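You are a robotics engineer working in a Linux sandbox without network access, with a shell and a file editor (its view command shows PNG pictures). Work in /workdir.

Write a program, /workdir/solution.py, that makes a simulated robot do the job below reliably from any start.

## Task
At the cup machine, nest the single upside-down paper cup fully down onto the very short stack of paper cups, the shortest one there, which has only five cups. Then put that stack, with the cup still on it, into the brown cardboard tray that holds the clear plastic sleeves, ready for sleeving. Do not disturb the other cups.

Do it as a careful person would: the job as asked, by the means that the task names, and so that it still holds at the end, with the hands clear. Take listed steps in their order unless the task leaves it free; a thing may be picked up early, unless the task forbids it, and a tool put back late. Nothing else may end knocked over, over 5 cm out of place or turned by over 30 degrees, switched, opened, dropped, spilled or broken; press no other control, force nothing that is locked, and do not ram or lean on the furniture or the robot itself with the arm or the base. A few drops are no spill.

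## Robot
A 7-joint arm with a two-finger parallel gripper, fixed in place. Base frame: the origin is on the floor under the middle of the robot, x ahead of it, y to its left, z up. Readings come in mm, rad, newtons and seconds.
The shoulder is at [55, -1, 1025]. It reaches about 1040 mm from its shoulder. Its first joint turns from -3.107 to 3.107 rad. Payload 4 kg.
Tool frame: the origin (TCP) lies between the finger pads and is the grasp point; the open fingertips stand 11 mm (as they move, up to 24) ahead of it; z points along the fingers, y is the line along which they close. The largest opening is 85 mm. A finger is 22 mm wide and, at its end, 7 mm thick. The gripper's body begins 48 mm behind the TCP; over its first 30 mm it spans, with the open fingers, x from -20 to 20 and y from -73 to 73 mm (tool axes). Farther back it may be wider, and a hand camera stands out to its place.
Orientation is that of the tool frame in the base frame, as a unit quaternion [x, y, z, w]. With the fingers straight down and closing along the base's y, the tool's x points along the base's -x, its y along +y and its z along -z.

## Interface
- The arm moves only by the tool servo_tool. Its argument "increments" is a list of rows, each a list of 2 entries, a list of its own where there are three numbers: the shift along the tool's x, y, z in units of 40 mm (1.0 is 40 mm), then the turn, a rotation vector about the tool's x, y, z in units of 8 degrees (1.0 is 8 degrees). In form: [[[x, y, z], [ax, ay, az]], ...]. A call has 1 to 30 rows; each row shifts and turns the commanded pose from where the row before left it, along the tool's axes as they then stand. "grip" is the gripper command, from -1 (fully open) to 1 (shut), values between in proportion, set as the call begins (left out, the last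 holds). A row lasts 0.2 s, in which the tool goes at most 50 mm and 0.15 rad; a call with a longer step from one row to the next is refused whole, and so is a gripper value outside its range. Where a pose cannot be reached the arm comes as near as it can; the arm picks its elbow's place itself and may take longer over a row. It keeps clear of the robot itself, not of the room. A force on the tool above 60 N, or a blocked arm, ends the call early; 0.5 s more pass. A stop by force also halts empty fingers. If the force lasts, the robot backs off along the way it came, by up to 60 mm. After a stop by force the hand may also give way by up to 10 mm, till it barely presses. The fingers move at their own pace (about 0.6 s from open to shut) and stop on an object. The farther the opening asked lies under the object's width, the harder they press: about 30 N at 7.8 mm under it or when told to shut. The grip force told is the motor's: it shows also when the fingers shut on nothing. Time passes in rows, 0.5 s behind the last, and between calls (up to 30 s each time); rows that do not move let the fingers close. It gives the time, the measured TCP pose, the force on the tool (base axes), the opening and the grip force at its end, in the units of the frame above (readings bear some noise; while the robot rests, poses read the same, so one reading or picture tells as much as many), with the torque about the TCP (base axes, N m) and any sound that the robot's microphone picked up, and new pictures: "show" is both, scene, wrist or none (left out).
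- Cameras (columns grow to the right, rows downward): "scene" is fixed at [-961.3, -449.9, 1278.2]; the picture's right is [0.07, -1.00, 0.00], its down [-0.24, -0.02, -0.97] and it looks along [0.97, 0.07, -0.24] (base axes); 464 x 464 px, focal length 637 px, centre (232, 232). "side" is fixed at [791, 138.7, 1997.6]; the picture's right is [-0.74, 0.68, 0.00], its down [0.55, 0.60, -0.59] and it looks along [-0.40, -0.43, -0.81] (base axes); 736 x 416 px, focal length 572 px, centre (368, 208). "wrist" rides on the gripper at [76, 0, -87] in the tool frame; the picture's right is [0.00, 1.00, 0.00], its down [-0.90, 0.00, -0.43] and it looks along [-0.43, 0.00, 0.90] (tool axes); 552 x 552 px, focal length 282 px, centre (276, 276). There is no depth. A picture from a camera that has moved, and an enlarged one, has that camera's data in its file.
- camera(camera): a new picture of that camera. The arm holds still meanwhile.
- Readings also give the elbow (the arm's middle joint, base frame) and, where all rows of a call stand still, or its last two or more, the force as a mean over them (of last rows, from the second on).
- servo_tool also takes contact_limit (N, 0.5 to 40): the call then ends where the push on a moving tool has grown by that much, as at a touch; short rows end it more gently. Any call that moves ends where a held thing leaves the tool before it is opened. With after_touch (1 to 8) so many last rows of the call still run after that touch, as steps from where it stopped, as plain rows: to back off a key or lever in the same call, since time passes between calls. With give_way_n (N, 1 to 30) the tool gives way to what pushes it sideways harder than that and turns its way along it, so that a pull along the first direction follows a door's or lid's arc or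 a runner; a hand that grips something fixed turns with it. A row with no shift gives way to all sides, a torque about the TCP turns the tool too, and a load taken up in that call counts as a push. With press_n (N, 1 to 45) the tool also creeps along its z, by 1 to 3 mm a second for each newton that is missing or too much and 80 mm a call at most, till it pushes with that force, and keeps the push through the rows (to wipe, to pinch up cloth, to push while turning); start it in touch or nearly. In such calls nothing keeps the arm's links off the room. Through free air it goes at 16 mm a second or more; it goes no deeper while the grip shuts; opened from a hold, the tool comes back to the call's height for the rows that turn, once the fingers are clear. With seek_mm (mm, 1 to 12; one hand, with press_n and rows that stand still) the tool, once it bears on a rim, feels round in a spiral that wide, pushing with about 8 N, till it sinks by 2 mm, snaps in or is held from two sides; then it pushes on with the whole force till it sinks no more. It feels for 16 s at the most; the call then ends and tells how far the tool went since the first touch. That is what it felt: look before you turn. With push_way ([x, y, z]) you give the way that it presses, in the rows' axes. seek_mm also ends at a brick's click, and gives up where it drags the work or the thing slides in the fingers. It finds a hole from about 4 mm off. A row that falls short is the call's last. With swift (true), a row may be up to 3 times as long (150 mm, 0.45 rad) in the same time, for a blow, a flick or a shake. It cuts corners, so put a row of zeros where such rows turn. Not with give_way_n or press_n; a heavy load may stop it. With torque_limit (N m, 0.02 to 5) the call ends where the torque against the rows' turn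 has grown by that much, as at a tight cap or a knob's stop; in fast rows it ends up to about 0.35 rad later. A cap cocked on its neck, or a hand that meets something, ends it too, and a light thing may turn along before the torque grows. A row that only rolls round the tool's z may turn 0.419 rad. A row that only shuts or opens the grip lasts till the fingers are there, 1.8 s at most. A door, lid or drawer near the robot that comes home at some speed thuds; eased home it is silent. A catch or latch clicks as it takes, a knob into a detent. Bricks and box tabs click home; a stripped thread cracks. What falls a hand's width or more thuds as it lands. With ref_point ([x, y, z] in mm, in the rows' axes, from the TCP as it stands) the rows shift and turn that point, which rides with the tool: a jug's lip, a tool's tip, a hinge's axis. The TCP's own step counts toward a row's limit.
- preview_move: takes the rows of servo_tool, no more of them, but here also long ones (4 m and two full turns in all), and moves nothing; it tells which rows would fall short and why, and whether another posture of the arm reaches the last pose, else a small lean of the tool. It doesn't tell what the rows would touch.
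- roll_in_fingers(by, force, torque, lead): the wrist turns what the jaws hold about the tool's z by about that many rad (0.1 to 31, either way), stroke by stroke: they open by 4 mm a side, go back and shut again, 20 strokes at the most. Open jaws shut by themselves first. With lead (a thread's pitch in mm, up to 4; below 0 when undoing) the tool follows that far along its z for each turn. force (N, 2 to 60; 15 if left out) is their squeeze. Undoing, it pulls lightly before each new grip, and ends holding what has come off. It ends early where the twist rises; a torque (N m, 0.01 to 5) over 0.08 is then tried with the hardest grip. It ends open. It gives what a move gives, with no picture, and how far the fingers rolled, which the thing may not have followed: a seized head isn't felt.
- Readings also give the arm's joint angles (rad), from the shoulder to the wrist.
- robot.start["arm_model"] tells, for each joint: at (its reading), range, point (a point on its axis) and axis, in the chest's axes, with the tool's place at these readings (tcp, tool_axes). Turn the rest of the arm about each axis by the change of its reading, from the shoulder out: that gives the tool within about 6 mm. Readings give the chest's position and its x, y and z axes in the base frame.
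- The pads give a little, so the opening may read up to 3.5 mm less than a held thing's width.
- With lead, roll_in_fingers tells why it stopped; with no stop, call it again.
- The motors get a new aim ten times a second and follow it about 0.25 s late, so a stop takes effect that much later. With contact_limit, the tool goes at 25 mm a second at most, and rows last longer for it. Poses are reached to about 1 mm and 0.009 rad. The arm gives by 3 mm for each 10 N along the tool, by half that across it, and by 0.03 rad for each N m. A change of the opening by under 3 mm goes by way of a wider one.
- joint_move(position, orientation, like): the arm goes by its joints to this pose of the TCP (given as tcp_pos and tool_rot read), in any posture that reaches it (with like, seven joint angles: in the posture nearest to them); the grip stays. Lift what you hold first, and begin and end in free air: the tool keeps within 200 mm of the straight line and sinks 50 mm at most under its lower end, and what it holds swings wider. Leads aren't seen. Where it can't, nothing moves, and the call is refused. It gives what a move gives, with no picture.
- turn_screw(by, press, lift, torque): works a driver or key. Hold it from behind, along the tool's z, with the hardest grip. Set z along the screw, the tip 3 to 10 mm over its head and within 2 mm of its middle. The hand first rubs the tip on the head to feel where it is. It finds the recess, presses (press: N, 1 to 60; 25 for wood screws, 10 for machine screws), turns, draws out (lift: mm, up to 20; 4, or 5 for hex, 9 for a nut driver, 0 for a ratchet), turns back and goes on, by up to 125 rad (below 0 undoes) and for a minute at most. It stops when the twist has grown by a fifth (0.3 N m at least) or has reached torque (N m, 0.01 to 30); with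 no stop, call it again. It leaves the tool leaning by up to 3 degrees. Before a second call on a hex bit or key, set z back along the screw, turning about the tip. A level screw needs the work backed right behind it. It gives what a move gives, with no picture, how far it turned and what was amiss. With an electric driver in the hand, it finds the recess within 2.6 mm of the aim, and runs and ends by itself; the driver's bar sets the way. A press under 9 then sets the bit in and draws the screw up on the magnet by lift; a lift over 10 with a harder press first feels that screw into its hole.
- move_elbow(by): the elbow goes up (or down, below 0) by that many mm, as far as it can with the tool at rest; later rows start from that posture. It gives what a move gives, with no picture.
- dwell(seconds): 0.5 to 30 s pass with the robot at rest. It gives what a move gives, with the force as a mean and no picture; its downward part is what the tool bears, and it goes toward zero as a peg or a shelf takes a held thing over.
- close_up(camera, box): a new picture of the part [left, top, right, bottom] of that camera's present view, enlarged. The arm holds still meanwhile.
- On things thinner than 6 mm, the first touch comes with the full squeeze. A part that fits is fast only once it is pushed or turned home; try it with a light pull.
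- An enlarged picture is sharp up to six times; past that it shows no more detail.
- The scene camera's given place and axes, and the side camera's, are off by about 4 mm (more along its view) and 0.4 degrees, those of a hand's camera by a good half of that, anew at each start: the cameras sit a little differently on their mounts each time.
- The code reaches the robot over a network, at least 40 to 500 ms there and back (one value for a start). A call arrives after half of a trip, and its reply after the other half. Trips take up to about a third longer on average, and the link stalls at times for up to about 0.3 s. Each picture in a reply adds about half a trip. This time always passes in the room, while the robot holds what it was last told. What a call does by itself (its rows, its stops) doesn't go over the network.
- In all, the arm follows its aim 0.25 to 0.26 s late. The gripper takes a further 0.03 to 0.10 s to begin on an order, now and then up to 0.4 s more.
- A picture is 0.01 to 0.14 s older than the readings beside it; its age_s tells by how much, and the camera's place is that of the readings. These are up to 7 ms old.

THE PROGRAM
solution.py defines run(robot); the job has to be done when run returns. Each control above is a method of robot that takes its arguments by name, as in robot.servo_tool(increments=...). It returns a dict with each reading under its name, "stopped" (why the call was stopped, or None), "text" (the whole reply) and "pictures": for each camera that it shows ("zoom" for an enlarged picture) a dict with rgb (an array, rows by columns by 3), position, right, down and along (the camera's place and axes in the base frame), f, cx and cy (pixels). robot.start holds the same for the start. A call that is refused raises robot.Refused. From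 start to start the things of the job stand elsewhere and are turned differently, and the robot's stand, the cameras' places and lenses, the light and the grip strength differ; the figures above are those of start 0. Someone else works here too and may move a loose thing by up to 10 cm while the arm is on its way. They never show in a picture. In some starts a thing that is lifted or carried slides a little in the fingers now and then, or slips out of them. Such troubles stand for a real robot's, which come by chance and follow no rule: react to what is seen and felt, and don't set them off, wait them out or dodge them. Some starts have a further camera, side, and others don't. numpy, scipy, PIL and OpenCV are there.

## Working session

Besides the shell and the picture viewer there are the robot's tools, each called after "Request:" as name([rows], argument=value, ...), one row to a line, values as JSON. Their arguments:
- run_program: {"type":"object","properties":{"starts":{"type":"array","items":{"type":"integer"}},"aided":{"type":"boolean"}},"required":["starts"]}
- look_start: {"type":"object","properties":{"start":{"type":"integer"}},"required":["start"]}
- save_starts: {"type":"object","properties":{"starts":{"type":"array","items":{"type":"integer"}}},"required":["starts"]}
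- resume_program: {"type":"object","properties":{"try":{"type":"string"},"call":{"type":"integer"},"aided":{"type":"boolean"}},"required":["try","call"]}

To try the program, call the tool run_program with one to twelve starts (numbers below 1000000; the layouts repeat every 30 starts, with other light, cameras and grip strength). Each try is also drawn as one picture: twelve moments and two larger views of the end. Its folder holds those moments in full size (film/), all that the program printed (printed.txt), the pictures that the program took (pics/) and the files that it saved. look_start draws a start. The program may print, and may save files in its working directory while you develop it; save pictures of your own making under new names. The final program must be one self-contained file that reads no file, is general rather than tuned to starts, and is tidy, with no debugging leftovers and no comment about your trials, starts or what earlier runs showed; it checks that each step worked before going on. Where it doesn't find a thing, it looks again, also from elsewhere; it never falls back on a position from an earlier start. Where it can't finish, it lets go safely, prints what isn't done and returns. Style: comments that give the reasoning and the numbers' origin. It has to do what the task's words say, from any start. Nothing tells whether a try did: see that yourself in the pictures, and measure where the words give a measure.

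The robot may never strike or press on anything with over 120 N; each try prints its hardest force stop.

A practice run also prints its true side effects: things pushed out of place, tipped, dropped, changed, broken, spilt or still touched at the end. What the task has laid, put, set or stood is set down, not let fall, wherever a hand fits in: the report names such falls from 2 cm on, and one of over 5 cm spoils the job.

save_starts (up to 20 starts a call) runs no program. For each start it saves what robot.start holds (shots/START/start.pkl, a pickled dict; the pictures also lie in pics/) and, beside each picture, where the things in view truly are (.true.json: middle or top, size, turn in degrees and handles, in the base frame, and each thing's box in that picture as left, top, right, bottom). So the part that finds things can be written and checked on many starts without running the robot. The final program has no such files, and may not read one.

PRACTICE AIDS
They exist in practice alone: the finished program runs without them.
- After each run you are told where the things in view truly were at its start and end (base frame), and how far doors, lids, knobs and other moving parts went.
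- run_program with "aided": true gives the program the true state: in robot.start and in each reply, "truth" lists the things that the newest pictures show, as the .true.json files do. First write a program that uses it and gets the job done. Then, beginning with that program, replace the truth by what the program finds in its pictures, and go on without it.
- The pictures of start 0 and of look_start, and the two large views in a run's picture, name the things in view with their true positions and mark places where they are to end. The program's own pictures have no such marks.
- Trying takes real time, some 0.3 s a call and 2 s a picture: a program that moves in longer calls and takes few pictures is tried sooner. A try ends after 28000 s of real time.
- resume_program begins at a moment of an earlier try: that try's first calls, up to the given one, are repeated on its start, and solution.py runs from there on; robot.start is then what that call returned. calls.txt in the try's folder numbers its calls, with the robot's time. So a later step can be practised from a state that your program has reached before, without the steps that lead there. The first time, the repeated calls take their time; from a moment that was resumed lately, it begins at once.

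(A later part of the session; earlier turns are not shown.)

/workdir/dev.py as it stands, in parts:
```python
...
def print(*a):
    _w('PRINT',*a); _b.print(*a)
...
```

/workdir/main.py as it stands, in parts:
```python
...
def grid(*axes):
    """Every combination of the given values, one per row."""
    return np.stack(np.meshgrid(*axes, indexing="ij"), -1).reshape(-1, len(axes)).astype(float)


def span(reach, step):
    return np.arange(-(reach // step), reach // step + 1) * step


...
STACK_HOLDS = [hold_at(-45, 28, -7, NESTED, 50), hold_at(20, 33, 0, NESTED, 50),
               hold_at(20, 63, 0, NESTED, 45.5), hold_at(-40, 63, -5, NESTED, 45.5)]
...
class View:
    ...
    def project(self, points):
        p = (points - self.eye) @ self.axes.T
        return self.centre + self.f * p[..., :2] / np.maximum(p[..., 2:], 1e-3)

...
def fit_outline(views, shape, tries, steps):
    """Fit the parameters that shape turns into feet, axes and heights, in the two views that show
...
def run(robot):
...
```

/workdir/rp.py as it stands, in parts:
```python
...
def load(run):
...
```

View /workdir/runs/030_start110/film.png

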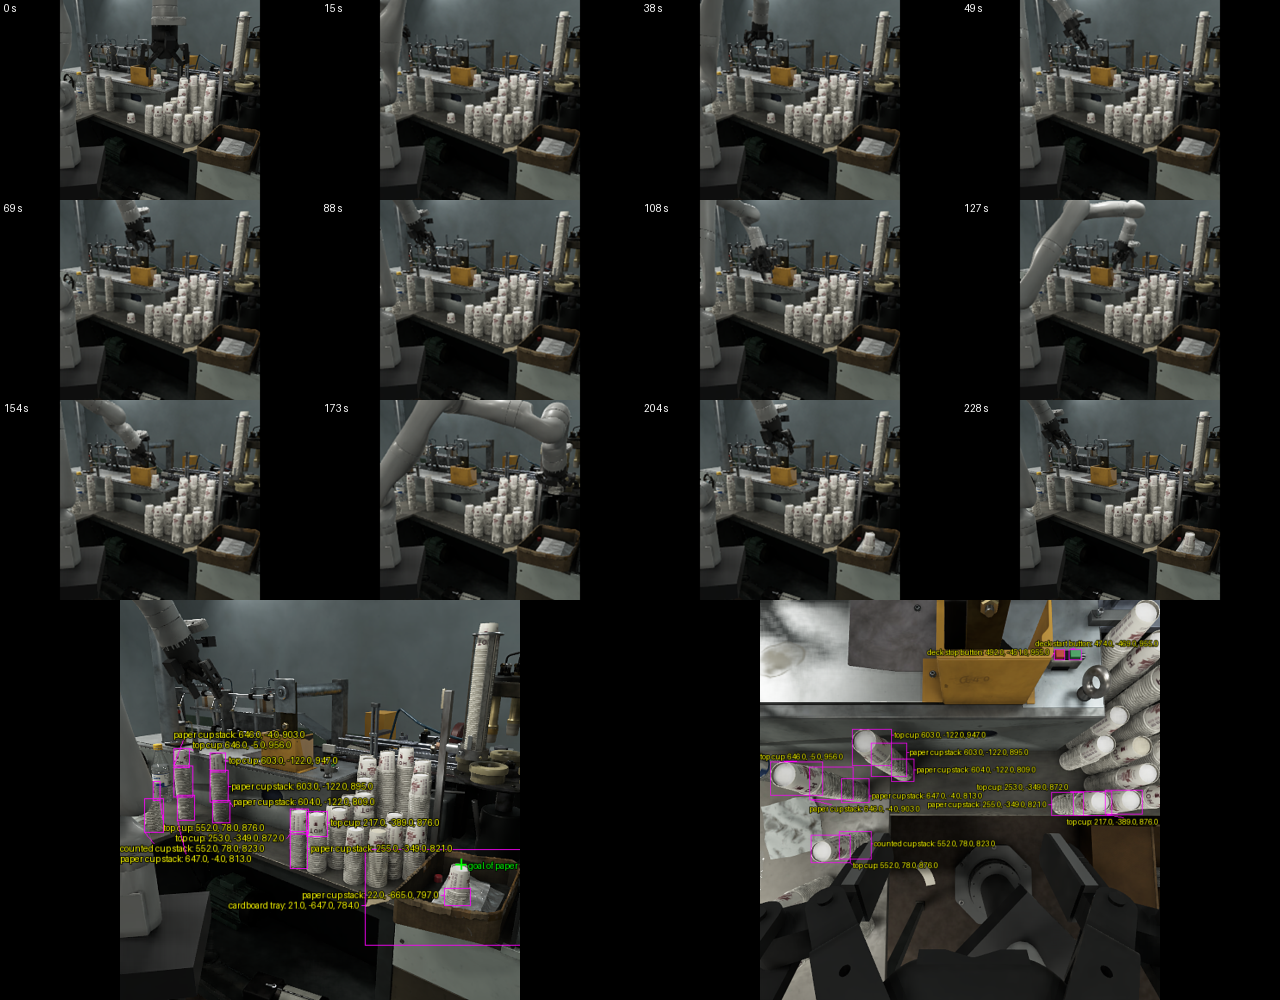

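Request:
run_program(starts=[125,126,127,128,129,130,131,132,133,134,135,136])

```text
start 125: the program ran to its end; ended at 198 s after 84 calls; force stops 0; side effects: none; picture: runs/031_start125/film.png
truly, at the start (base frame, mm): paper cup stack middle [668.0, 70.0, 970.0], turned 72.0 degrees; cardboard tray middle [524.0, -392.0, 784.0], turned -90.0 degrees; top cup middle [478.0, -72.0, 876.0], turned -60.0 degrees; top cup middle [571.0, -146.0, 918.0], turned -35.0 degrees; top cup middle [491.0, -174.0, 859.0], turned 179.0 degrees; top cup middle [528.0, -103.0, 880.0], turned -90.0 degrees; top cup middle [476.0, -18.0, 872.0], turned 106.0 degrees; top cup middle [512.0, -221.0, 859.0], turned -141.0 degrees; top cup middle [627.0, -114.0, 939.0], turned 60.0 degrees; top cup middle [642.0, -259.0, 968.0], turned 164.0 degrees; paper cup stack middle [572.0, -147.0, 865.0], turned -35.0 degrees; top cup middle [579.0, -94.0, 880.0], turned 180.0 degrees; paper cup stack middle [479.0, -70.0, 823.0], turned -60.0 degrees; paper cup stack middle [490.0, -174.0, 815.0], turned 179.0 degrees; top cup middle [676.0, -96.0, 977.0], turned -123.0 degrees; paper cup stack middle [529.0, -102.0, 825.0], turned -90.0 degrees
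truly, at the end (base frame, mm): paper cup stack middle [537.0, -403.0, 797.0], turned 79.0 degrees; cardboard tray middle [524.0, -392.0, 784.0], turned -90.0 degrees; top cup middle [563.0, 390.0, 947.0], turned 130.0 degrees; paper cup stack middle [563.0, 390.0, 895.0], turned 130.0 degrees; top cup middle [510.0, 503.0, 956.0], turned -61.0 degrees; paper cup stack middle [510.0, 503.0, 903.0], turned -61.0 degrees; top cup middle [385.0, 495.0, 876.0], turned -115.0 degrees; top cup middle [476.0, -18.0, 872.0], turned 106.0 degrees; deck stop button middle [717.0, 79.0, 955.0], slid to -0.0 (shut 0.0, open 3.0); deck start button middle [717.0, 53.0, 955.0], slid to -0.0 (shut 0.0, open 3.0); paper cup stack middle [563.0, 390.0, 809.0], turned 130.0 degrees; top cup middle [280.0, 485.0, 876.0], turned 111.0 degrees; top cup middle [478.0, -72.0, 876.0], turned -60.0 degrees; counted cup stack middle [385.0, 495.0, 823.0], turned -115.0 degrees; paper cup stack middle [477.0, -16.0, 821.0], turned 106.0 degrees; counted cup stack middle [280.0, 485.0, 823.0], turned 111.0 degrees
truly, parts that move: deck start button slides from 0 (shut) to 3 (open) mm: -0 at the start, -0 to -0 on the way, -0 at the end; deck stop button slides from 0 (shut) to 3 (open) mm: -0 at the start, -0 to -0 on the way, -0 at the end; red stop button slides from 0 (shut) to 4 (open) mm: -0 at the start, -0 to -0 on the way, -0 at the end; mould carousel turns from 0 (shut) to 360 (open) degrees: 0 at the start, 0 to 0 on the way, 0 at the end
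Done: the cup is nested on the short stack, and the stack stands in the tray.

start 126: the program ran to its end; ended at 212 s after 91 calls; force stops 0; side effects: none; picture: runs/031_start126/film.png
truly, at the start (base frame, mm): paper cup stack middle [589.0, -395.0, 970.0], turned 27.0 degrees; cardboard tray middle [164.0, -648.0, 784.0], turned -135.0 degrees; top cup middle [395.0, -349.0, 872.0], turned 61.0 degrees; top cup middle [359.0, -389.0, 876.0], turned -105.0 degrees; paper cup stack middle [397.0, -349.0, 821.0], turned 61.0 degrees; top cup middle [371.0, -446.0, 880.0], turned -135.0 degrees; paper cup stack middle [360.0, -388.0, 823.0], turned -105.0 degrees; top cup middle [371.0, -507.0, 918.0], turned -80.0 degrees; top cup middle [414.0, -476.0, 880.0], turned 135.0 degrees
truly, at the end (base frame, mm): paper cup stack middle [167.0, -664.0, 797.0], turned 38.0 degrees; cardboard tray middle [164.0, -648.0, 784.0], turned -135.0 degrees; top cup middle [745.0, -122.0, 947.0], turned 85.0 degrees; paper cup stack middle [745.0, -122.0, 895.0], turned 85.0 degrees; top cup middle [787.0, -5.0, 956.0], turned -106.0 degrees; paper cup stack middle [787.0, -4.0, 903.0], turned -106.0 degrees; top cup middle [693.0, 78.0, 876.0], turned -160.0 degrees; top cup middle [395.0, -349.0, 872.0], turned 61.0 degrees; deck stop button middle [634.0, -451.0, 955.0], slid to -0.0 (shut 0.0, open 3.0); deck start button middle [615.0, -469.0, 955.0], slid to -0.0 (shut 0.0, open 3.0); paper cup stack middle [745.0, -122.0, 809.0], turned 85.0 degrees; top cup middle [612.0, 145.0, 876.0], turned 66.0 degrees; top cup middle [359.0, -389.0, 876.0], turned -105.0 degrees; counted cup stack middle [693.0, 78.0, 823.0], turned -160.0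 degrees; paper cup stack middle [397.0, -349.0, 821.0], turned 61.0 degrees; counted cup stack middle [612.0, 145.0, 823.0], turned 66.0 degrees
truly, parts that move: deck start button slides from 0 (shut) to 3 (open) mm: -0 at the start, -0 to -0 on the way, -0 at the end; deck stop button slides from 0 (shut) to 3 (open) mm: -0 at the start, -0 to -0 on the way, -0 at the end; mould carousel turns from 0 (shut) to 360 (open) degrees: 0 at the start, 0 to 0 on the way, 0 at the end
Done: the cup is nested on the short stack, and the stack stands in the tray.

start 127: the program ran to its end; ended at 194 s after 81 calls; force stops 0; side effects: none; picture: runs/031_start127/film.png
truly, at the start (base frame, mm): paper cup stack middle [552.0, -376.0, 970.0], turned -9.0 degrees; cardboard tray middle [128.0, -612.0, 784.0], turned -135.0 degrees; top cup middle [323.0, -353.0, 876.0], turned -105.0 degrees; top cup middle [359.0, -314.0, 872.0], turned 61.0 degrees; top cup middle [336.0, -472.0, 918.0], turned -80.0 degrees; top cup middle [336.0, -410.0, 880.0], turned -135.0 degrees; top cup middle [398.0, -488.0, 939.0], turned 15.0 degrees; top cup middle [259.0, -435.0, 859.0], turned 134.0 degrees; top cup middle [379.0, -441.0, 880.0], turned 135.0 degrees; top cup middle [445.0, -510.0, 977.0], turned -168.0 degrees; paper cup stack middle [325.0, -353.0, 823.0], turned -105.0 degrees; paper cup stack middle [336.0, -473.0, 865.0], turned -80.0 degrees; paper cup stack middle [361.0, -314.0, 821.0], turned 61.0 degrees; top cup middle [242.0, -483.0, 859.0], turned 174.0 degrees; paper cup stack middle [337.0, -410.0, 825.0], turned -135.0 degrees; top cup middle [306.0, -601.0, 968.0], turned 119.0 degrees
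truly, at the end (base frame, mm): paper cup stack middle [131.0, -628.0, 797.0], turned 2.0 degrees; cardboard tray middle [128.0, -612.0, 784.0], turned -135.0 degrees; top cup middle [709.0, -87.0, 947.0], turned 85.0 degrees; paper cup stack middle [710.0, -87.0, 895.0], turned 85.0 degrees; top cup middle [752.0, 30.0, 956.0], turned -106.0 degrees; paper cup stack middle [752.0, 31.0, 903.0], turned -106.0 degrees; top cup middle [658.0, 113.0, 876.0], turned -160.0 degrees; top cup middle [359.0, -314.0, 872.0], turned 61.0 degrees; deck stop button middle [598.0, -416.0, 955.0], slid to -0.0 (shut 0.0, open 3.0); deck start button middle [580.0, -434.0, 955.0], slid to -0.0 (shut 0.0, open 3.0); paper cup stack middle [710.0, -87.0, 809.0], turned 85.0 degrees; top cup middle [323.0, -353.0, 876.0], turned -105.0 degrees; counted cup stack middle [658.0, 113.0, 823.0], turned -160.0 degrees; paper cup stack middle [361.0, -314.0, 821.0], turned 61.0 degrees; counted cup stack middle [576.0, 180.0, 823.0], turned 66.0 degrees; paper cup stack middle [753.0, 32.0, 813.0], turned -106.0 degrees
truly, parts that move: deck stop button slides from 0 (shut) to 3 (open) mm: -0 at the start, -0 to -0 on the way, -0 at the end; deck start button slides from 0 (shut) to 3 (open) mm: -0 at the start, -0 to -0 on the way, -0 at the end; mould carousel turns from 0 (shut) to 360 (open) degrees: 0 at the start, 0 to 0 on the way, 0 at the end
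Done: the cup is nested on the short stack, and the stack stands in the tray.

start 128: the program ran to its end; ended at 199 s after 87 calls; force stops 0; side effects: none; picture: runs/031_start128/film.png
truly, at the start (base frame, mm): paper cup stack middle [524.0, -401.0, 970.0], turned -141.0 degrees; cardboard tray middle [93.0, -648.0, 784.0], turned -135.0 degrees; top cup middle [324.0, -349.0, 872.0], turned 61.0 degrees; top cup middle [288.0, -389.0, 876.0], turned -105.0 degrees; paper cup stack middle [326.0, -349.0, 821.0], turned 61.0 degrees; top cup middle [301.0, -446.0, 880.0], turned -135.0 degrees; top cup middle [674.0, -123.0, 947.0], turned 85.0 degrees; deck start button middle [544.0, -469.0, 955.0], slid to -0.0 (shut 0.0, open 3.0); top cup middle [467.0, -255.0, 775.0], turned -135.0 degrees; paper cup stack middle [289.0, -388.0, 823.0], turned -105.0 degrees; top cup middle [343.0, -476.0, 880.0], turned 135.0 degrees; top cup middle [363.0, -524.0, 939.0], turned 15.0 degrees; top cup middle [410.0, -546.0, 977.0], turned -168.0 degrees; top cup middle [301.0, -507.0, 918.0], turned -80.0 degrees; paper cup stack middle [674.0, -123.0, 895.0], turned 85.0 degrees; paper cup stack middle [389.0, -447.0, 817.0], turned 8.0 degrees
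truly, at the end (base frame, mm): paper cup stack middle [105.0, -672.0, 797.0], turned -133.0 degrees; cardboard tray middle [93.0, -648.0, 784.0], turned -135.0 degrees; top cup middle [674.0, -123.0, 947.0], turned 85.0 degrees; paper cup stack middle [674.0, -123.0, 895.0], turned 85.0 degrees; top cup middle [716.0, -5.0, 956.0], turned -106.0 degrees; paper cup stack middle [717.0, -5.0, 903.0], turned -106.0 degrees; top cup middle [622.0, 78.0, 876.0], turned -160.0 degrees; top cup middle [324.0, -349.0, 872.0], turned 61.0 degrees; deck stop button middle [563.0, -451.0, 955.0], slid to -0.0 (shut 0.0, open 3.0); deck start button middle [544.0, -469.0, 955.0], slid to -0.0 (shut 0.0, open 3.0); paper cup stack middle [674.0, -122.0, 809.0], turned 85.0 degrees; top cup middle [541.0, 145.0, 876.0], turned 66.0 degrees; top cup middle [288.0, -389.0, 876.0], turned -105.0 degrees; counted cup stack middle [622.0, 78.0, 823.0], turned -160.0 degrees; paper cup stack middle [326.0, -349.0, 821.0], turned 61.0 degrees; counted cup stack middle [541.0, 145.0, 823.0], turned 66.0 degrees
truly, parts that move: deck start button slides from 0 (shut) to 3 (open) mm: -0 at the start, -0 to -0 on the way, -0 at the end; deck stop button slides from 0 (shut) to 3 (open) mm: -0 at the start, -0 to -0 on the way, -0 at the end; main switch turns from 0 (shut) to 90 (open) degrees: 90 at the start, 90 to 90 on the way, 90 at the end; heater switch turns from 0 (shut) to 60 (open) degrees: 0 at the start, 0 to 0 on the way, 0 at the end; green start button slides from 0 (shut) to 4 (open) mm: -0 at the start, -0 to -0 on the way, -0 at the end; red stop button slides from 0 (shut) to 4 (open) mm: -0 at the start, -0 to -0 on the way, -0 at the end; mould carousel turns from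 0 (shut) to 360 (open) degrees: 0 at the start, 0 to 0 on the way, 0 at the end
Done: the cup is nested on the short stack, and the stack stands in the tray.

start 129: the program ran to its end; ended at 196 s after 85 calls; force stops 0; side effects: none; picture: runs/031_start129/film.png
truly, at the start (base frame, mm): paper cup stack middle [492.0, -393.0, 970.0], turned -136.0 degrees; cardboard tray middle [58.0, -612.0, 784.0], turned -135.0 degrees; top cup middle [289.0, -314.0, 872.0], turned 61.0 degrees; top cup middle [639.0, -87.0, 947.0], turned 85.0 degrees; top cup middle [252.0, -353.0, 876.0], turned -105.0 degrees; paper cup stack middle [639.0, -87.0, 895.0], turned 85.0 degrees; paper cup stack middle [291.0, -314.0, 821.0], turned 61.0 degrees; top cup middle [265.0, -410.0, 880.0], turned -135.0 degrees; top cup middle [431.0, -219.0, 775.0], turned -135.0 degrees; top cup middle [681.0, 31.0, 956.0], turned -106.0 degrees; top cup middle [375.0, -510.0, 977.0], turned -168.0 degrees; paper cup stack middle [254.0, -353.0, 823.0], turned -105.0 degrees; top cup middle [327.0, -488.0, 939.0], turned 15.0 degrees; top cup middle [308.0, -440.0, 880.0], turned 135.0 degrees; top cup middle [265.0, -472.0, 918.0], turned -80.0 degrees
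truly, at the end (base frame, mm): paper cup stack middle [60.0, -630.0, 797.0], turned -125.0 degrees; cardboard tray middle [58.0, -612.0, 784.0], turned -135.0 degrees; top cup middle [639.0, -87.0, 947.0], turned 85.0 degrees; paper cup stack middle [639.0, -87.0, 895.0], turned 85.0 degrees; top cup middle [681.0, 31.0, 956.0], turned -106.0 degrees; paper cup stack middle [681.0, 31.0, 903.0], turned -106.0 degrees; top cup middle [587.0, 113.0, 876.0], turned -160.0 degrees; top cup middle [289.0, -314.0, 872.0], turned 61.0 degrees; deck stop button middle [527.0, -416.0, 955.0], slid to -0.0 (shut 0.0, open 3.0); deck start button middle [509.0, -434.0, 955.0], slid to -0.0 (shut 0.0, open 3.0); paper cup stack middle [639.0, -87.0, 809.0], turned 85.0 degrees; top cup middle [506.0, 180.0, 876.0], turned 66.0 degrees; top cup middle [252.0, -353.0, 876.0], turned -105.0 degrees; counted cup stack middle [587.0, 113.0, 823.0], turned -160.0 degrees; paper cup stack middle [291.0, -314.0, 821.0], turned 61.0 degrees; counted cup stack middle [506.0, 180.0, 823.0], turned 66.0 degrees
truly, parts that move: deck stop button slides from 0 (shut) to 3 (open) mm: -0 at the start, -0 to -0 on the way, -0 at the end; deck start button slides from 0 (shut) to 3 (open) mm: -0 at the start, -0 to -0 on the way, -0 at the end; main switch turns from 0 (shut) to 90 (open) degrees: 90 at the start, 90 to 90 on the way, 90 at the end; heater switch turns from 0 (shut) to 60 (open) degrees: 0 at the start, 0 to 0 on the way, 0 at the end; green start button slides from 0 (shut) to 4 (open) mm: -0 at the start, -0 to -0 on the way, -0 at the end; red stop button slides from 0 (shut) to 4 (open) mm: -0 at the start, -0 to -0 on the way, -0 at the end; mould carousel turns from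 0 (shut) to 360 (open) degrees: 0 at the start, 0 to 0 on the way, 0 at the end
Done: the cup is nested on the short stack, and the stack stands in the tray.

start 130: the program ran to its end; ended at 200 s after 87 calls; force stops 0; side effects: none; picture: runs/031_start130/film.png
truly, at the start (base frame, mm): paper cup stack middle [660.0, 81.0, 970.0], turned -162.0 degrees; cardboard tray middle [524.0, -392.0, 784.0], turned -90.0 degrees; top cup middle [476.0, -18.0, 872.0], turned 106.0 degrees; top cup middle [478.0, -72.0, 876.0], turned -60.0 degrees; paper cup stack middle [477.0, -16.0, 821.0], turned 106.0 degrees; deck stop button middle [717.0, 79.0, 955.0], slid to -0.0 (shut 0.0, open 3.0); deck start button middle [717.0, 53.0, 955.0], slid to -0.0 (shut 0.0, open 3.0); top cup middle [528.0, -103.0, 880.0], turned -90.0 degrees; top cup middle [563.0, 390.0, 947.0], turned 130.0 degrees; top cup middle [510.0, 150.0, 775.0], turned -90.0 degrees; top cup middle [579.0, -94.0, 880.0], turned 180.0 degrees; paper cup stack middle [479.0, -70.0, 823.0], turned -60.0 degrees; top cup middle [627.0, -114.0, 939.0], turned 60.0 degrees; top cup middle [676.0, -96.0, 977.0], turned -123.0 degrees; top cup middle [571.0, -146.0, 918.0], turned -35.0 degrees; paper cup stack middle [563.0, 390.0, 895.0], turned 130.0 degrees
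truly, at the end (base frame, mm): paper cup stack middle [537.0, -404.0, 797.0], turned -153.0 degrees; cardboard tray middle [524.0, -392.0, 784.0], turned -90.0 degrees; top cup middle [563.0, 390.0, 947.0], turned 130.0 degrees; paper cup stack middle [563.0, 390.0, 895.0], turned 130.0 degrees; top cup middle [510.0, 503.0, 956.0], turned -61.0 degrees; paper cup stack middle [510.0, 503.0, 903.0], turned -61.0 degrees; top cup middle [385.0, 495.0, 876.0], turned -115.0 degrees; top cup middle [476.0, -18.0, 872.0], turned 106.0 degrees; deck stop button middle [717.0, 79.0, 955.0], slid to -0.0 (shut 0.0, open 3.0); deck start button middle [717.0, 53.0, 955.0], slid to -0.0 (shut 0.0, open 3.0); paper cup stack middle [563.0, 390.0, 809.0], turned 130.0 degrees; top cup middle [280.0, 485.0, 876.0], turned 111.0 degrees; top cup middle [478.0, -72.0, 876.0], turned -60.0 degrees; counted cup stack middle [385.0, 495.0, 823.0], turned -115.0 degrees; paper cup stack middle [477.0, -16.0, 821.0], turned 106.0 degrees; counted cup stack middle [280.0, 485.0, 823.0], turned 111.0 degrees
truly, parts that move: deck stop button slides from 0 (shut) to 3 (open) mm: -0 at the start, -0 to -0 on the way, -0 at the end; deck start button slides from 0 (shut) to 3 (open) mm: -0 at the start, -0 to -0 on the way, -0 at the end; mould carousel turns from 0 (shut) to 360 (open) degrees: 0 at the start, 0 to 0 on the way, 0 at the end
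Done: the cup is nested on the short stack, and the stack stands in the tray.

start 131: the program ran to its end; ended at 195 s after 84 calls; force stops 0; side effects: none; picture: runs/031_start131/film.png
truly, at the start (base frame, mm): paper cup stack middle [623.0, 80.0, 970.0], turned 127.0 degrees; cardboard tray middle [474.0, -392.0, 784.0], turned -90.0 degrees; top cup middle [577.0, -114.0, 939.0], turned 60.0 degrees; top cup middle [626.0, -96.0, 977.0], turned -123.0 degrees; top cup middle [521.0, -146.0, 918.0], turned -35.0 degrees; top cup middle [478.0, -103.0, 880.0], turned -90.0 degrees; top cup middle [665.0, -129.0, 993.0], turned 137.0 degrees; top cup middle [428.0, -72.0, 876.0], turned -60.0 degrees; top cup middle [529.0, -94.0, 880.0], turned 180.0 degrees; paper cup stack middle [626.0, -96.0, 924.0], turned -123.0 degrees; paper cup stack middle [577.0, -115.0, 886.0], turned 60.0 degrees; top cup middle [426.0, -18.0, 872.0], turned 106.0 degrees; top cup middle [592.0, -259.0, 968.0], turned 164.0 degrees; paper cup stack middle [522.0, -147.0, 865.0], turned -35.0 degrees; top cup middle [641.0, -241.0, 989.0], turned 133.0 degrees; paper cup stack middle [664.0, -131.0, 941.0], turned 137.0 degrees
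truly, at the end (base frame, mm): paper cup stack middle [488.0, -403.0, 797.0], turned 137.0 degrees; cardboard tray middle [474.0, -392.0, 784.0], turned -90.0 degrees; top cup middle [513.0, 390.0, 947.0], turned 130.0 degrees; paper cup stack middle [513.0, 390.0, 895.0], turned 130.0 degrees; top cup middle [460.0, 503.0, 956.0], turned -61.0 degrees; paper cup stack middle [460.0, 503.0, 903.0], turned -61.0 degrees; top cup middle [335.0, 495.0, 876.0], turned -115.0 degrees; top cup middle [426.0, -18.0, 872.0], turned 106.0 degrees; deck stop button middle [667.0, 79.0, 955.0], slid to -0.0 (shut 0.0, open 3.0); deck start button middle [667.0, 53.0, 955.0], slid to -0.0 (shut 0.0, open 3.0); paper cup stack middle [513.0, 390.0, 809.0], turned 130.0 degrees; top cup middle [230.0, 485.0, 876.0], turned 111.0 degrees; top cup middle [428.0, -72.0, 876.0], turned -60.0 degrees; paper cup stack middle [427.0, -16.0, 821.0], turned 106.0 degrees; counted cup stack middle [335.0, 495.0, 823.0], turned -115.0 degrees; counted cup stack middle [230.0, 485.0, 823.0], turned 111.0 degrees
truly, parts that move: deck start button slides from 0 (shut) to 3 (open) mm: -0 at the start, -0 to -0 on the way, -0 at the end; deck stop button slides from 0 (shut) to 3 (open) mm: -0 at the start, -0 to -0 on the way, -0 at the end; mould carousel turns from 0 (shut) to 360 (open) degrees: 0 at the start, 0 to 0 on the way, 0 at the end
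Done: the cup is nested on the short stack, and the stack stands in the tray.

start 132: the program ran to its end; ended at 196 s after 86 calls; force stops 0; side effects: none; picture: runs/031_start132/film.png
truly, at the start (base frame, mm): paper cup stack middle [529.0, -424.0, 970.0], turned 96.0 degrees; cardboard tray middle [93.0, -648.0, 784.0], turned -135.0 degrees; top cup middle [288.0, -389.0, 876.0], turned -105.0 degrees; top cup middle [324.0, -349.0, 872.0], turned 61.0 degrees; top cup middle [301.0, -446.0, 880.0], turned -135.0 degrees; top cup middle [301.0, -507.0, 918.0], turned -80.0 degrees; top cup middle [363.0, -524.0, 939.0], turned 15.0 degrees; paper cup stack middle [326.0, -349.0, 821.0], turned 61.0 degrees; paper cup stack middle [289.0, -388.0, 823.0], turned -105.0 degrees; top cup middle [224.0, -470.0, 859.0], turned 134.0 degrees; top cup middle [343.0, -476.0, 880.0], turned 135.0 degrees; top cup middle [410.0, -546.0, 977.0], turned -168.0 degrees; paper cup stack middle [301.0, -508.0, 865.0], turned -80.0 degrees; paper cup stack middle [302.0, -445.0, 825.0], turned -135.0 degrees; paper cup stack middle [363.0, -525.0, 886.0], turned 15.0 degrees; top cup middle [206.0, -518.0, 859.0], turned 174.0 degrees
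truly, at the end (base frame, mm): paper cup stack middle [94.0, -662.0, 797.0], turned 106.0 degrees; cardboard tray middle [92.0, -647.0, 784.0], turned -135.0 degrees; top cup middle [674.0, -122.0, 947.0], turned 85.0 degrees; paper cup stack middle [674.0, -122.0, 895.0], turned 85.0 degrees; top cup middle [716.0, -5.0, 956.0], turned -106.0 degrees; paper cup stack middle [717.0, -4.0, 903.0], turned -106.0 degrees; top cup middle [622.0, 78.0, 876.0], turned -160.0 degrees; top cup middle [324.0, -349.0, 872.0], turned 61.0 degrees; deck stop button middle [563.0, -451.0, 955.0], slid to -0.0 (shut 0.0, open 3.0); deck start button middle [544.0, -469.0, 955.0], slid to -0.0 (shut 0.0, open 3.0); paper cup stack middle [674.0, -122.0, 809.0], turned 85.0 degrees; top cup middle [288.0, -389.0, 876.0], turned -105.0 degrees; paper cup stack middle [326.0, -349.0, 821.0], turned 61.0 degrees; counted cup stack middle [622.0, 78.0, 823.0], turned -160.0 degrees; paper cup stack middle [717.0, -4.0, 813.0], turned -106.0 degrees; top cup middle [467.0, 212.0, 876.0], turned -135.0 degrees
truly, parts that move: deck stop button slides from 0 (shut) to 3 (open) mm: -0 at the start, -0 to -0 on the way, -0 at the end; deck start button slides from 0 (shut) to 3 (open) mm: -0 at the start, -0 to -0 on the way, -0 at the end; mould carousel turns from 0 (shut) to 360 (open) degrees: 0 at the start, 0 to 0 on the way, 0 at the end
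Done: the cup is nested on the short stack, and the stack stands in the tray.

start 133: the program ran to its end; ended at 222 s after 87 calls; force stops 0; side effects: none; picture: runs/031_start133/film.png
truly, at the start (base frame, mm): paper cup stack middle [524.0, -419.0, 970.0], turned 19.0 degrees; cardboard tray middle [93.0, -648.0, 784.0], turned -135.0 degrees; top cup middle [324.0, -349.0, 872.0], turned 61.0 degrees; top cup middle [674.0, -122.0, 947.0], turned 85.0 degrees; top cup middle [288.0, -389.0, 876.0], turned -105.0 degrees; paper cup stack middle [674.0, -122.0, 895.0], turned 85.0 degrees; paper cup stack middle [326.0, -349.0, 821.0], turned 61.0 degrees; top cup middle [467.0, -254.0, 775.0], turned -135.0 degrees; deck stop button middle [563.0, -451.0, 955.0], slid to -0.0 (shut 0.0, open 3.0); deck start button middle [544.0, -469.0, 955.0], slid to -0.0 (shut 0.0, open 3.0); top cup middle [301.0, -446.0, 880.0], turned -135.0 degrees; paper cup stack middle [289.0, -388.0, 823.0], turned -105.0 degrees; top cup middle [716.0, -5.0, 956.0], turned -106.0 degrees; top cup middle [343.0, -476.0, 880.0], turned 135.0 degrees; top cup middle [363.0, -524.0, 939.0], turned 15.0 degrees; top cup middle [410.0, -546.0, 977.0], turned -168.0 degrees
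truly, at the end (base frame, mm): paper cup stack middle [94.0, -664.0, 797.0], turned 29.0 degrees; cardboard tray middle [93.0, -648.0, 784.0], turned -135.0 degrees; top cup middle [674.0, -122.0, 947.0], turned 85.0 degrees; paper cup stack middle [674.0, -122.0, 895.0], turned 85.0 degrees; top cup middle [716.0, -5.0, 956.0], turned -106.0 degrees; paper cup stack middle [717.0, -4.0, 903.0], turned -106.0 degrees; top cup middle [622.0, 78.0, 876.0], turned -160.0 degrees; top cup middle [324.0, -349.0, 872.0], turned 61.0 degrees; deck stop button middle [563.0, -451.0, 955.0], slid to -0.0 (shut 0.0, open 3.0); deck start button middle [544.0, -469.0, 955.0], slid to -0.0 (shut 0.0, open 3.0); paper cup stack middle [674.0, -122.0, 809.0], turned 85.0 degrees; top cup middle [541.0, 145.0, 876.0], turned 66.0 degrees; top cup middle [288.0, -389.0, 876.0], turned -105.0 degrees; paper cup stack middle [326.0, -349.0, 821.0], turned 61.0 degrees; counted cup stack middle [622.0, 78.0, 823.0], turned -160.0 degrees; counted cup stack middle [541.0, 145.0, 823.0], turned 66.0 degrees
truly, parts that move: deck stop button slides from 0 (shut) to 3 (open) mm: -0 at the start, -0 to -0 on the way, -0 at the end; deck start button slides from 0 (shut) to 3 (open) mm: -0 at the start, -0 to -0 on the way, -0 at the end; main switch turns from 0 (shut) to 90 (open) degrees: 90 at the start, 90 to 90 on the way, 90 at the end; mould carousel turns from 0 (shut) to 360 (open) degrees: 0 at the start, 0 to 0 on the way, 0 at the end
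Done: the cup is nested on the short stack, and the stack stands in the tray.

start 134: the program ran to its end; ended at 208 s after 91 calls; force stops 0; side effects: none; picture: runs/031_start134/film.png
truly, at the start (base frame, mm): paper cup stack middle [466.0, -446.0, 970.0], turned -130.0 degrees; cardboard tray middle [58.0, -683.0, 784.0], turned -135.0 degrees; top cup middle [252.0, -424.0, 876.0], turned -105.0 degrees; top cup middle [189.0, -505.0, 859.0], turned 134.0 degrees; top cup middle [265.0, -543.0, 918.0], turned -80.0 degrees; top cup middle [265.0, -481.0, 880.0], turned -135.0 degrees; top cup middle [289.0, -385.0, 872.0], turned 61.0 degrees; top cup middle [171.0, -554.0, 859.0], turned 174.0 degrees; paper cup stack middle [254.0, -424.0, 823.0], turned -105.0 degrees; top cup middle [327.0, -559.0, 939.0], turned 15.0 degrees; paper cup stack middle [189.0, -505.0, 815.0], turned 134.0 degrees; top cup middle [236.0, -672.0, 968.0], turned 119.0 degrees; paper cup stack middle [265.0, -544.0, 865.0], turned -80.0 degrees; top cup middle [308.0, -511.0, 880.0], turned 135.0 degrees; paper cup stack middle [170.0, -554.0, 815.0], turned 174.0 degrees; paper cup stack middle [267.0, -481.0, 825.0], turned -135.0 degrees
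truly, at the end (base frame, mm): paper cup stack middle [60.0, -697.0, 797.0], turned -120.0 degrees; cardboard tray middle [58.0, -683.0, 784.0], turned -135.0 degrees; top cup middle [639.0, -158.0, 947.0], turned 85.0 degrees; paper cup stack middle [639.0, -158.0, 895.0], turned 85.0 degrees; top cup middle [681.0, -40.0, 956.0], turned -106.0 degrees; paper cup stack middle [681.0, -40.0, 903.0], turned -106.0 degrees; top cup middle [587.0, 43.0, 876.0], turned -160.0 degrees; top cup middle [289.0, -385.0, 872.0], turned 61.0 degrees; deck stop button middle [528.0, -486.0, 955.0], slid to -0.0 (shut 0.0, open 3.0); deck start button middle [509.0, -505.0, 955.0], slid to -0.0 (shut 0.0, open 3.0); paper cup stack middle [639.0, -158.0, 809.0], turned 85.0 degrees; top cup middle [252.0, -424.0, 876.0], turned -105.0 degrees; paper cup stack middle [291.0, -384.0, 821.0], turned 61.0 degrees; counted cup stack middle [587.0, 43.0, 823.0], turned -160.0 degrees; paper cup stack middle [682.0, -39.0, 813.0], turned -106.0 degrees
truly, parts that move: deck stop button slides from 0 (shut) to 3 (open) mm: -0 at the start, -0 to -0 on the way, -0 at the end; deck start button slides from 0 (shut) to 3 (open) mm: -0 at the start, -0 to -0 on the way, -0 at the end; main switch turns from 0 (shut) to 90 (open) degrees: 90 at the start, 90 to 90 on the way, 90 at the end; mould carousel turns from 0 (shut) to 360 (open) degrees: 0 at the start, 0 to 0 on the way, 0 at the end
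Done: the cup is nested on the short stack, and the stack stands in the tray.

start 135: the program ran to its end; ended at 197 s after 85 calls; force stops 0; side effects: none; picture: runs/031_start135/film.png
truly, at the start (base frame, mm): paper cup stack middle [553.0, -359.0, 970.0], turned 27.0 degrees; cardboard tray middle [128.0, -612.0, 784.0], turned -135.0 degrees; main switch middle [-68.0, -710.0, 1310.0], turned to 90.0 degrees (shut 0.0, open 90.0); top cup middle [242.0, -483.0, 859.0], turned 174.0 degrees; top cup middle [259.0, -434.0, 859.0], turned 134.0 degrees; heater switch middle [-67.0, -710.0, 1395.0], turned to 0.0 degrees (shut 0.0, open 60.0); top cup middle [336.0, -472.0, 918.0], turned -80.0 degrees; top cup middle [306.0, -601.0, 968.0], turned 119.0 degrees; paper cup stack middle [241.0, -483.0, 815.0], turned 174.0 degrees; top cup middle [323.0, -353.0, 876.0], turned -105.0 degrees; paper cup stack middle [259.0, -434.0, 815.0], turned 134.0 degrees; top cup middle [336.0, -410.0, 880.0], turned -135.0 degrees; green start button middle [-116.0, -764.0, 1310.0], slid to -0.0 (shut 0.0, open 4.0); cup shell stack middle [275.0, -711.0, 1180.0], turned -135.0 degrees; paper cup stack middle [306.0, -601.0, 916.0], turned 119.0 degrees; paper cup stack middle [336.0, -473.0, 865.0], turned -80.0 degrees
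truly, at the end (base frame, mm): paper cup stack middle [130.0, -627.0, 797.0], turned 37.0 degrees; cardboard tray middle [128.0, -612.0, 784.0], turned -135.0 degrees; top cup middle [709.0, -87.0, 947.0], turned 85.0 degrees; paper cup stack middle [710.0, -87.0, 895.0], turned 85.0 degrees; top cup middle [752.0, 31.0, 956.0], turned -106.0 degrees; paper cup stack middle [752.0, 31.0, 903.0], turned -106.0 degrees; top cup middle [658.0, 113.0, 876.0], turned -160.0 degrees; top cup middle [359.0, -314.0, 872.0], turned 61.0 degrees; deck stop button middle [598.0, -416.0, 955.0], slid to -0.0 (shut 0.0, open 3.0); deck start button middle [580.0, -434.0, 955.0], slid to -0.0 (shut 0.0, open 3.0); paper cup stack middle [710.0, -87.0, 809.0], turned 85.0 degrees; top cup middle [576.0, 180.0, 876.0], turned 66.0 degrees; top cup middle [323.0, -353.0, 876.0], turned -105.0 degrees; paper cup stack middle [361.0, -314.0, 821.0], turned 61.0 degrees; counted cup stack middle [658.0, 113.0, 823.0], turned -160.0 degrees; paper cup stack middle [753.0, 32.0, 813.0], turned -106.0 degrees
truly, parts that move: main switch turns from 0 (shut) to 90 (open) degrees: 90 at the start, 90 to 90 on the way, 90 at the end; heater switch turns from 0 (shut) to 60 (open) degrees: 0 at the start, 0 to 0 on the way, 0 at the end; green start button slides from 0 (shut) to 4 (open) mm: -0 at the start, -0 to -0 on the way, -0 at the end; deck start button slides from 0 (shut) to 3 (open) mm: -0 at the start, -0 to -0 on the way, -0 at the end; deck stop button slides from 0 (shut) to 3 (open) mm: -0 at the start, -0 to -0 on the way, -0 at the end; red stop button slides from 0 (shut) to 4 (open) mm: -0 at the start, -0 to -0 on the way, -0 at the end; mould carousel turns from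 0 (shut) to 360 (open) degrees: 0 at the start, 0 to 0 on the way, 0 at the end
Done: the cup is nested on the short stack, and the stack stands in the tray.

start 136: the program ran to its end; ended at 196 s after 88 calls; force stops 0; side effects: none; picture: runs/031_start136/film.png
truly, at the start (base frame, mm): paper cup stack middle [669.0, 18.0, 970.0], turned 72.0 degrees; cardboard tray middle [524.0, -442.0, 784.0], turned -90.0 degrees; top cup middle [478.0, -122.0, 876.0], turned -60.0 degrees; top cup middle [476.0, -68.0, 872.0], turned 106.0 degrees; top cup middle [528.0, -153.0, 880.0], turned -90.0 degrees; top cup middle [571.0, -196.0, 918.0], turned -35.0 degrees; top cup middle [627.0, -164.0, 939.0], turned 60.0 degrees; top cup middle [491.0, -224.0, 859.0], turned 179.0 degrees; paper cup stack middle [479.0, -120.0, 823.0], turned -60.0 degrees; paper cup stack middle [477.0, -66.0, 821.0], turned 106.0 degrees; top cup middle [579.0, -144.0, 880.0], turned 180.0 degrees; top cup middle [676.0, -146.0, 977.0], turned -123.0 degrees; paper cup stack middle [572.0, -197.0, 865.0], turned -35.0 degrees; paper cup stack middle [529.0, -152.0, 825.0], turned -90.0 degrees; top cup middle [512.0, -271.0, 859.0], turned -141.0 degrees; paper cup stack middle [627.0, -165.0, 886.0], turned 60.0 degrees
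truly, at the end (base frame, mm): paper cup stack middle [536.0, -452.0, 797.0], turned 81.0 degrees; cardboard tray middle [524.0, -442.0, 784.0], turned -90.0 degrees; top cup middle [563.0, 340.0, 947.0], turned 130.0 degrees; paper cup stack middle [563.0, 340.0, 895.0], turned 130.0 degrees; top cup middle [510.0, 453.0, 956.0], turned -61.0 degrees; paper cup stack middle [510.0, 453.0, 903.0], turned -61.0 degrees; top cup middle [385.0, 445.0, 876.0], turned -115.0 degrees; top cup middle [476.0, -68.0, 872.0], turned 106.0 degrees; deck stop button middle [717.0, 29.0, 955.0], slid to -0.0 (shut 0.0, open 3.0); deck start button middle [717.0, 3.0, 955.0], slid to -0.0 (shut 0.0, open 3.0); paper cup stack middle [563.0, 340.0, 809.0], turned 130.0 degrees; top cup middle [478.0, -122.0, 876.0], turned -60.0 degrees; counted cup stack middle [385.0, 445.0, 823.0], turned -115.0 degrees; paper cup stack middle [477.0, -66.0, 821.0], turned 106.0 degrees; counted cup stack middle [280.0, 435.0, 823.0], turned 111.0 degrees; paper cup stack middle [510.0, 454.0, 813.0], turned -61.0 degrees
truly, parts that move: deck start button slides from 0 (shut) to 3 (open) mm: -0 at the start, -0 to -0 on the way, -0 at the end; deck stop button slides from 0 (shut) to 3 (open) mm: -0 at the start, -0 to -0 on the way, -0 at the end; mould carousel turns from 0 (shut) to 360 (open) degrees: 0 at the start, 0 to 0 on the way, 0 at the end
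Done: the cup is nested on the short stack, and the stack stands in the tray.
```

```bash
cd /workdir && cat > t_nest.py <<'E'
# height of the nested stack in the close picture before it is picked, and in the hand after it is set down
import sys,numpy as np,cv2,main as m,rp
from multiprocessing import Pool
def crop(v,c,w,o=220):
    u=v.project(c); return cv2.resize(cv2.getRectSubPix(v.rgb[:,:,::-1].copy(),(w,w),tuple(map(float,u))),(o,o),interpolation=cv2.INTER_CUBIC).clip(0,255).astype(np.uint8)
def one(run):
    Vs,arm=rp.load(run)
    low=[v for v in Vs if v.eye[2]<1260]
    pre=[v for v in low if v.tcp[1]>0][-1]; end=low[-1]
    tries=m.grid(26+m.span(12,2),85+m.span(12,2),[935],np.arange(68,88,2))
    fit,val=m.fit_outline([pre],lambda f:(f[:,:3],m.UP,f[:,3]),tries,(1.6,1.6,0,1.6))
    h=m.STACK_HOLDS[0]; foot=end.tcp+end.tool@h.foot
    a=crop(pre,fit[:3]+38*m.UP,150); b=crop(end,foot+42*m.UP,230)
    cv2.putText(a,run[-3:],(2,16),0,.55,(0,255,0),2)
    return run,fit,val,np.hstack([a,b])
if __name__=='__main__':
    with Pool(2) as p: R=p.map(one,sys.argv[1:])
    for r,f,v,_ in R: print(r,f.round(1),round(v,2))
    ims=[r[3] for r in R]; ims+=[0*ims[0]]*(-len(ims)%4)
    cv2.imwrite('/tmp/a.png',np.vstack([np.hstack(ims[i:i+4]) for i in range(0,len(ims),4)]))
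E
python t_nest.py $(cd runs; ls -d 030_* 031_*)
```

```text
030_start110 [ 25.8  83.8 935.   76.1] 0.7
030_start120 [ 25.5  83.4 935.   76.1] 0.7
030_start121 [ 27.2  85.  935.   75.8] 0.73
030_start122 [ 27.4  84.7 935.   76.6] 0.71
030_start123 [ 27.1  85.5 935.   76.8] 0.71
030_start124 [ 25.7  83.9 935.   75.8] 0.72
031_start125 [ 26.7  84.  935.   76.4] 0.69
031_start126 [ 27.7  86.2 935.   75.7] 0.71
031_start127 [ 27.2  84.7 935.   75.6] 0.7
031_start128 [ 24.7  84.7 935.   74.8] 0.73
031_start129 [ 26.9  86.  935.   75.8] 0.7
031_start130 [ 28.4  85.6 935.   76.9] 0.7
031_start131 [ 25.8  84.6 935.   76.5] 0.69
031_start132 [ 29.5  84.7 935.   77.2] 0.7
031_start133 [ 26.4  86.  935.   75.7] 0.69
031_start134 [ 26.7  84.1 935.   76.7] 0.75
031_start135 [ 26.9  85.7 935.   76.6] 0.73
031_start136 [ 28.9  87.4 935.   77.3] 0.7
```

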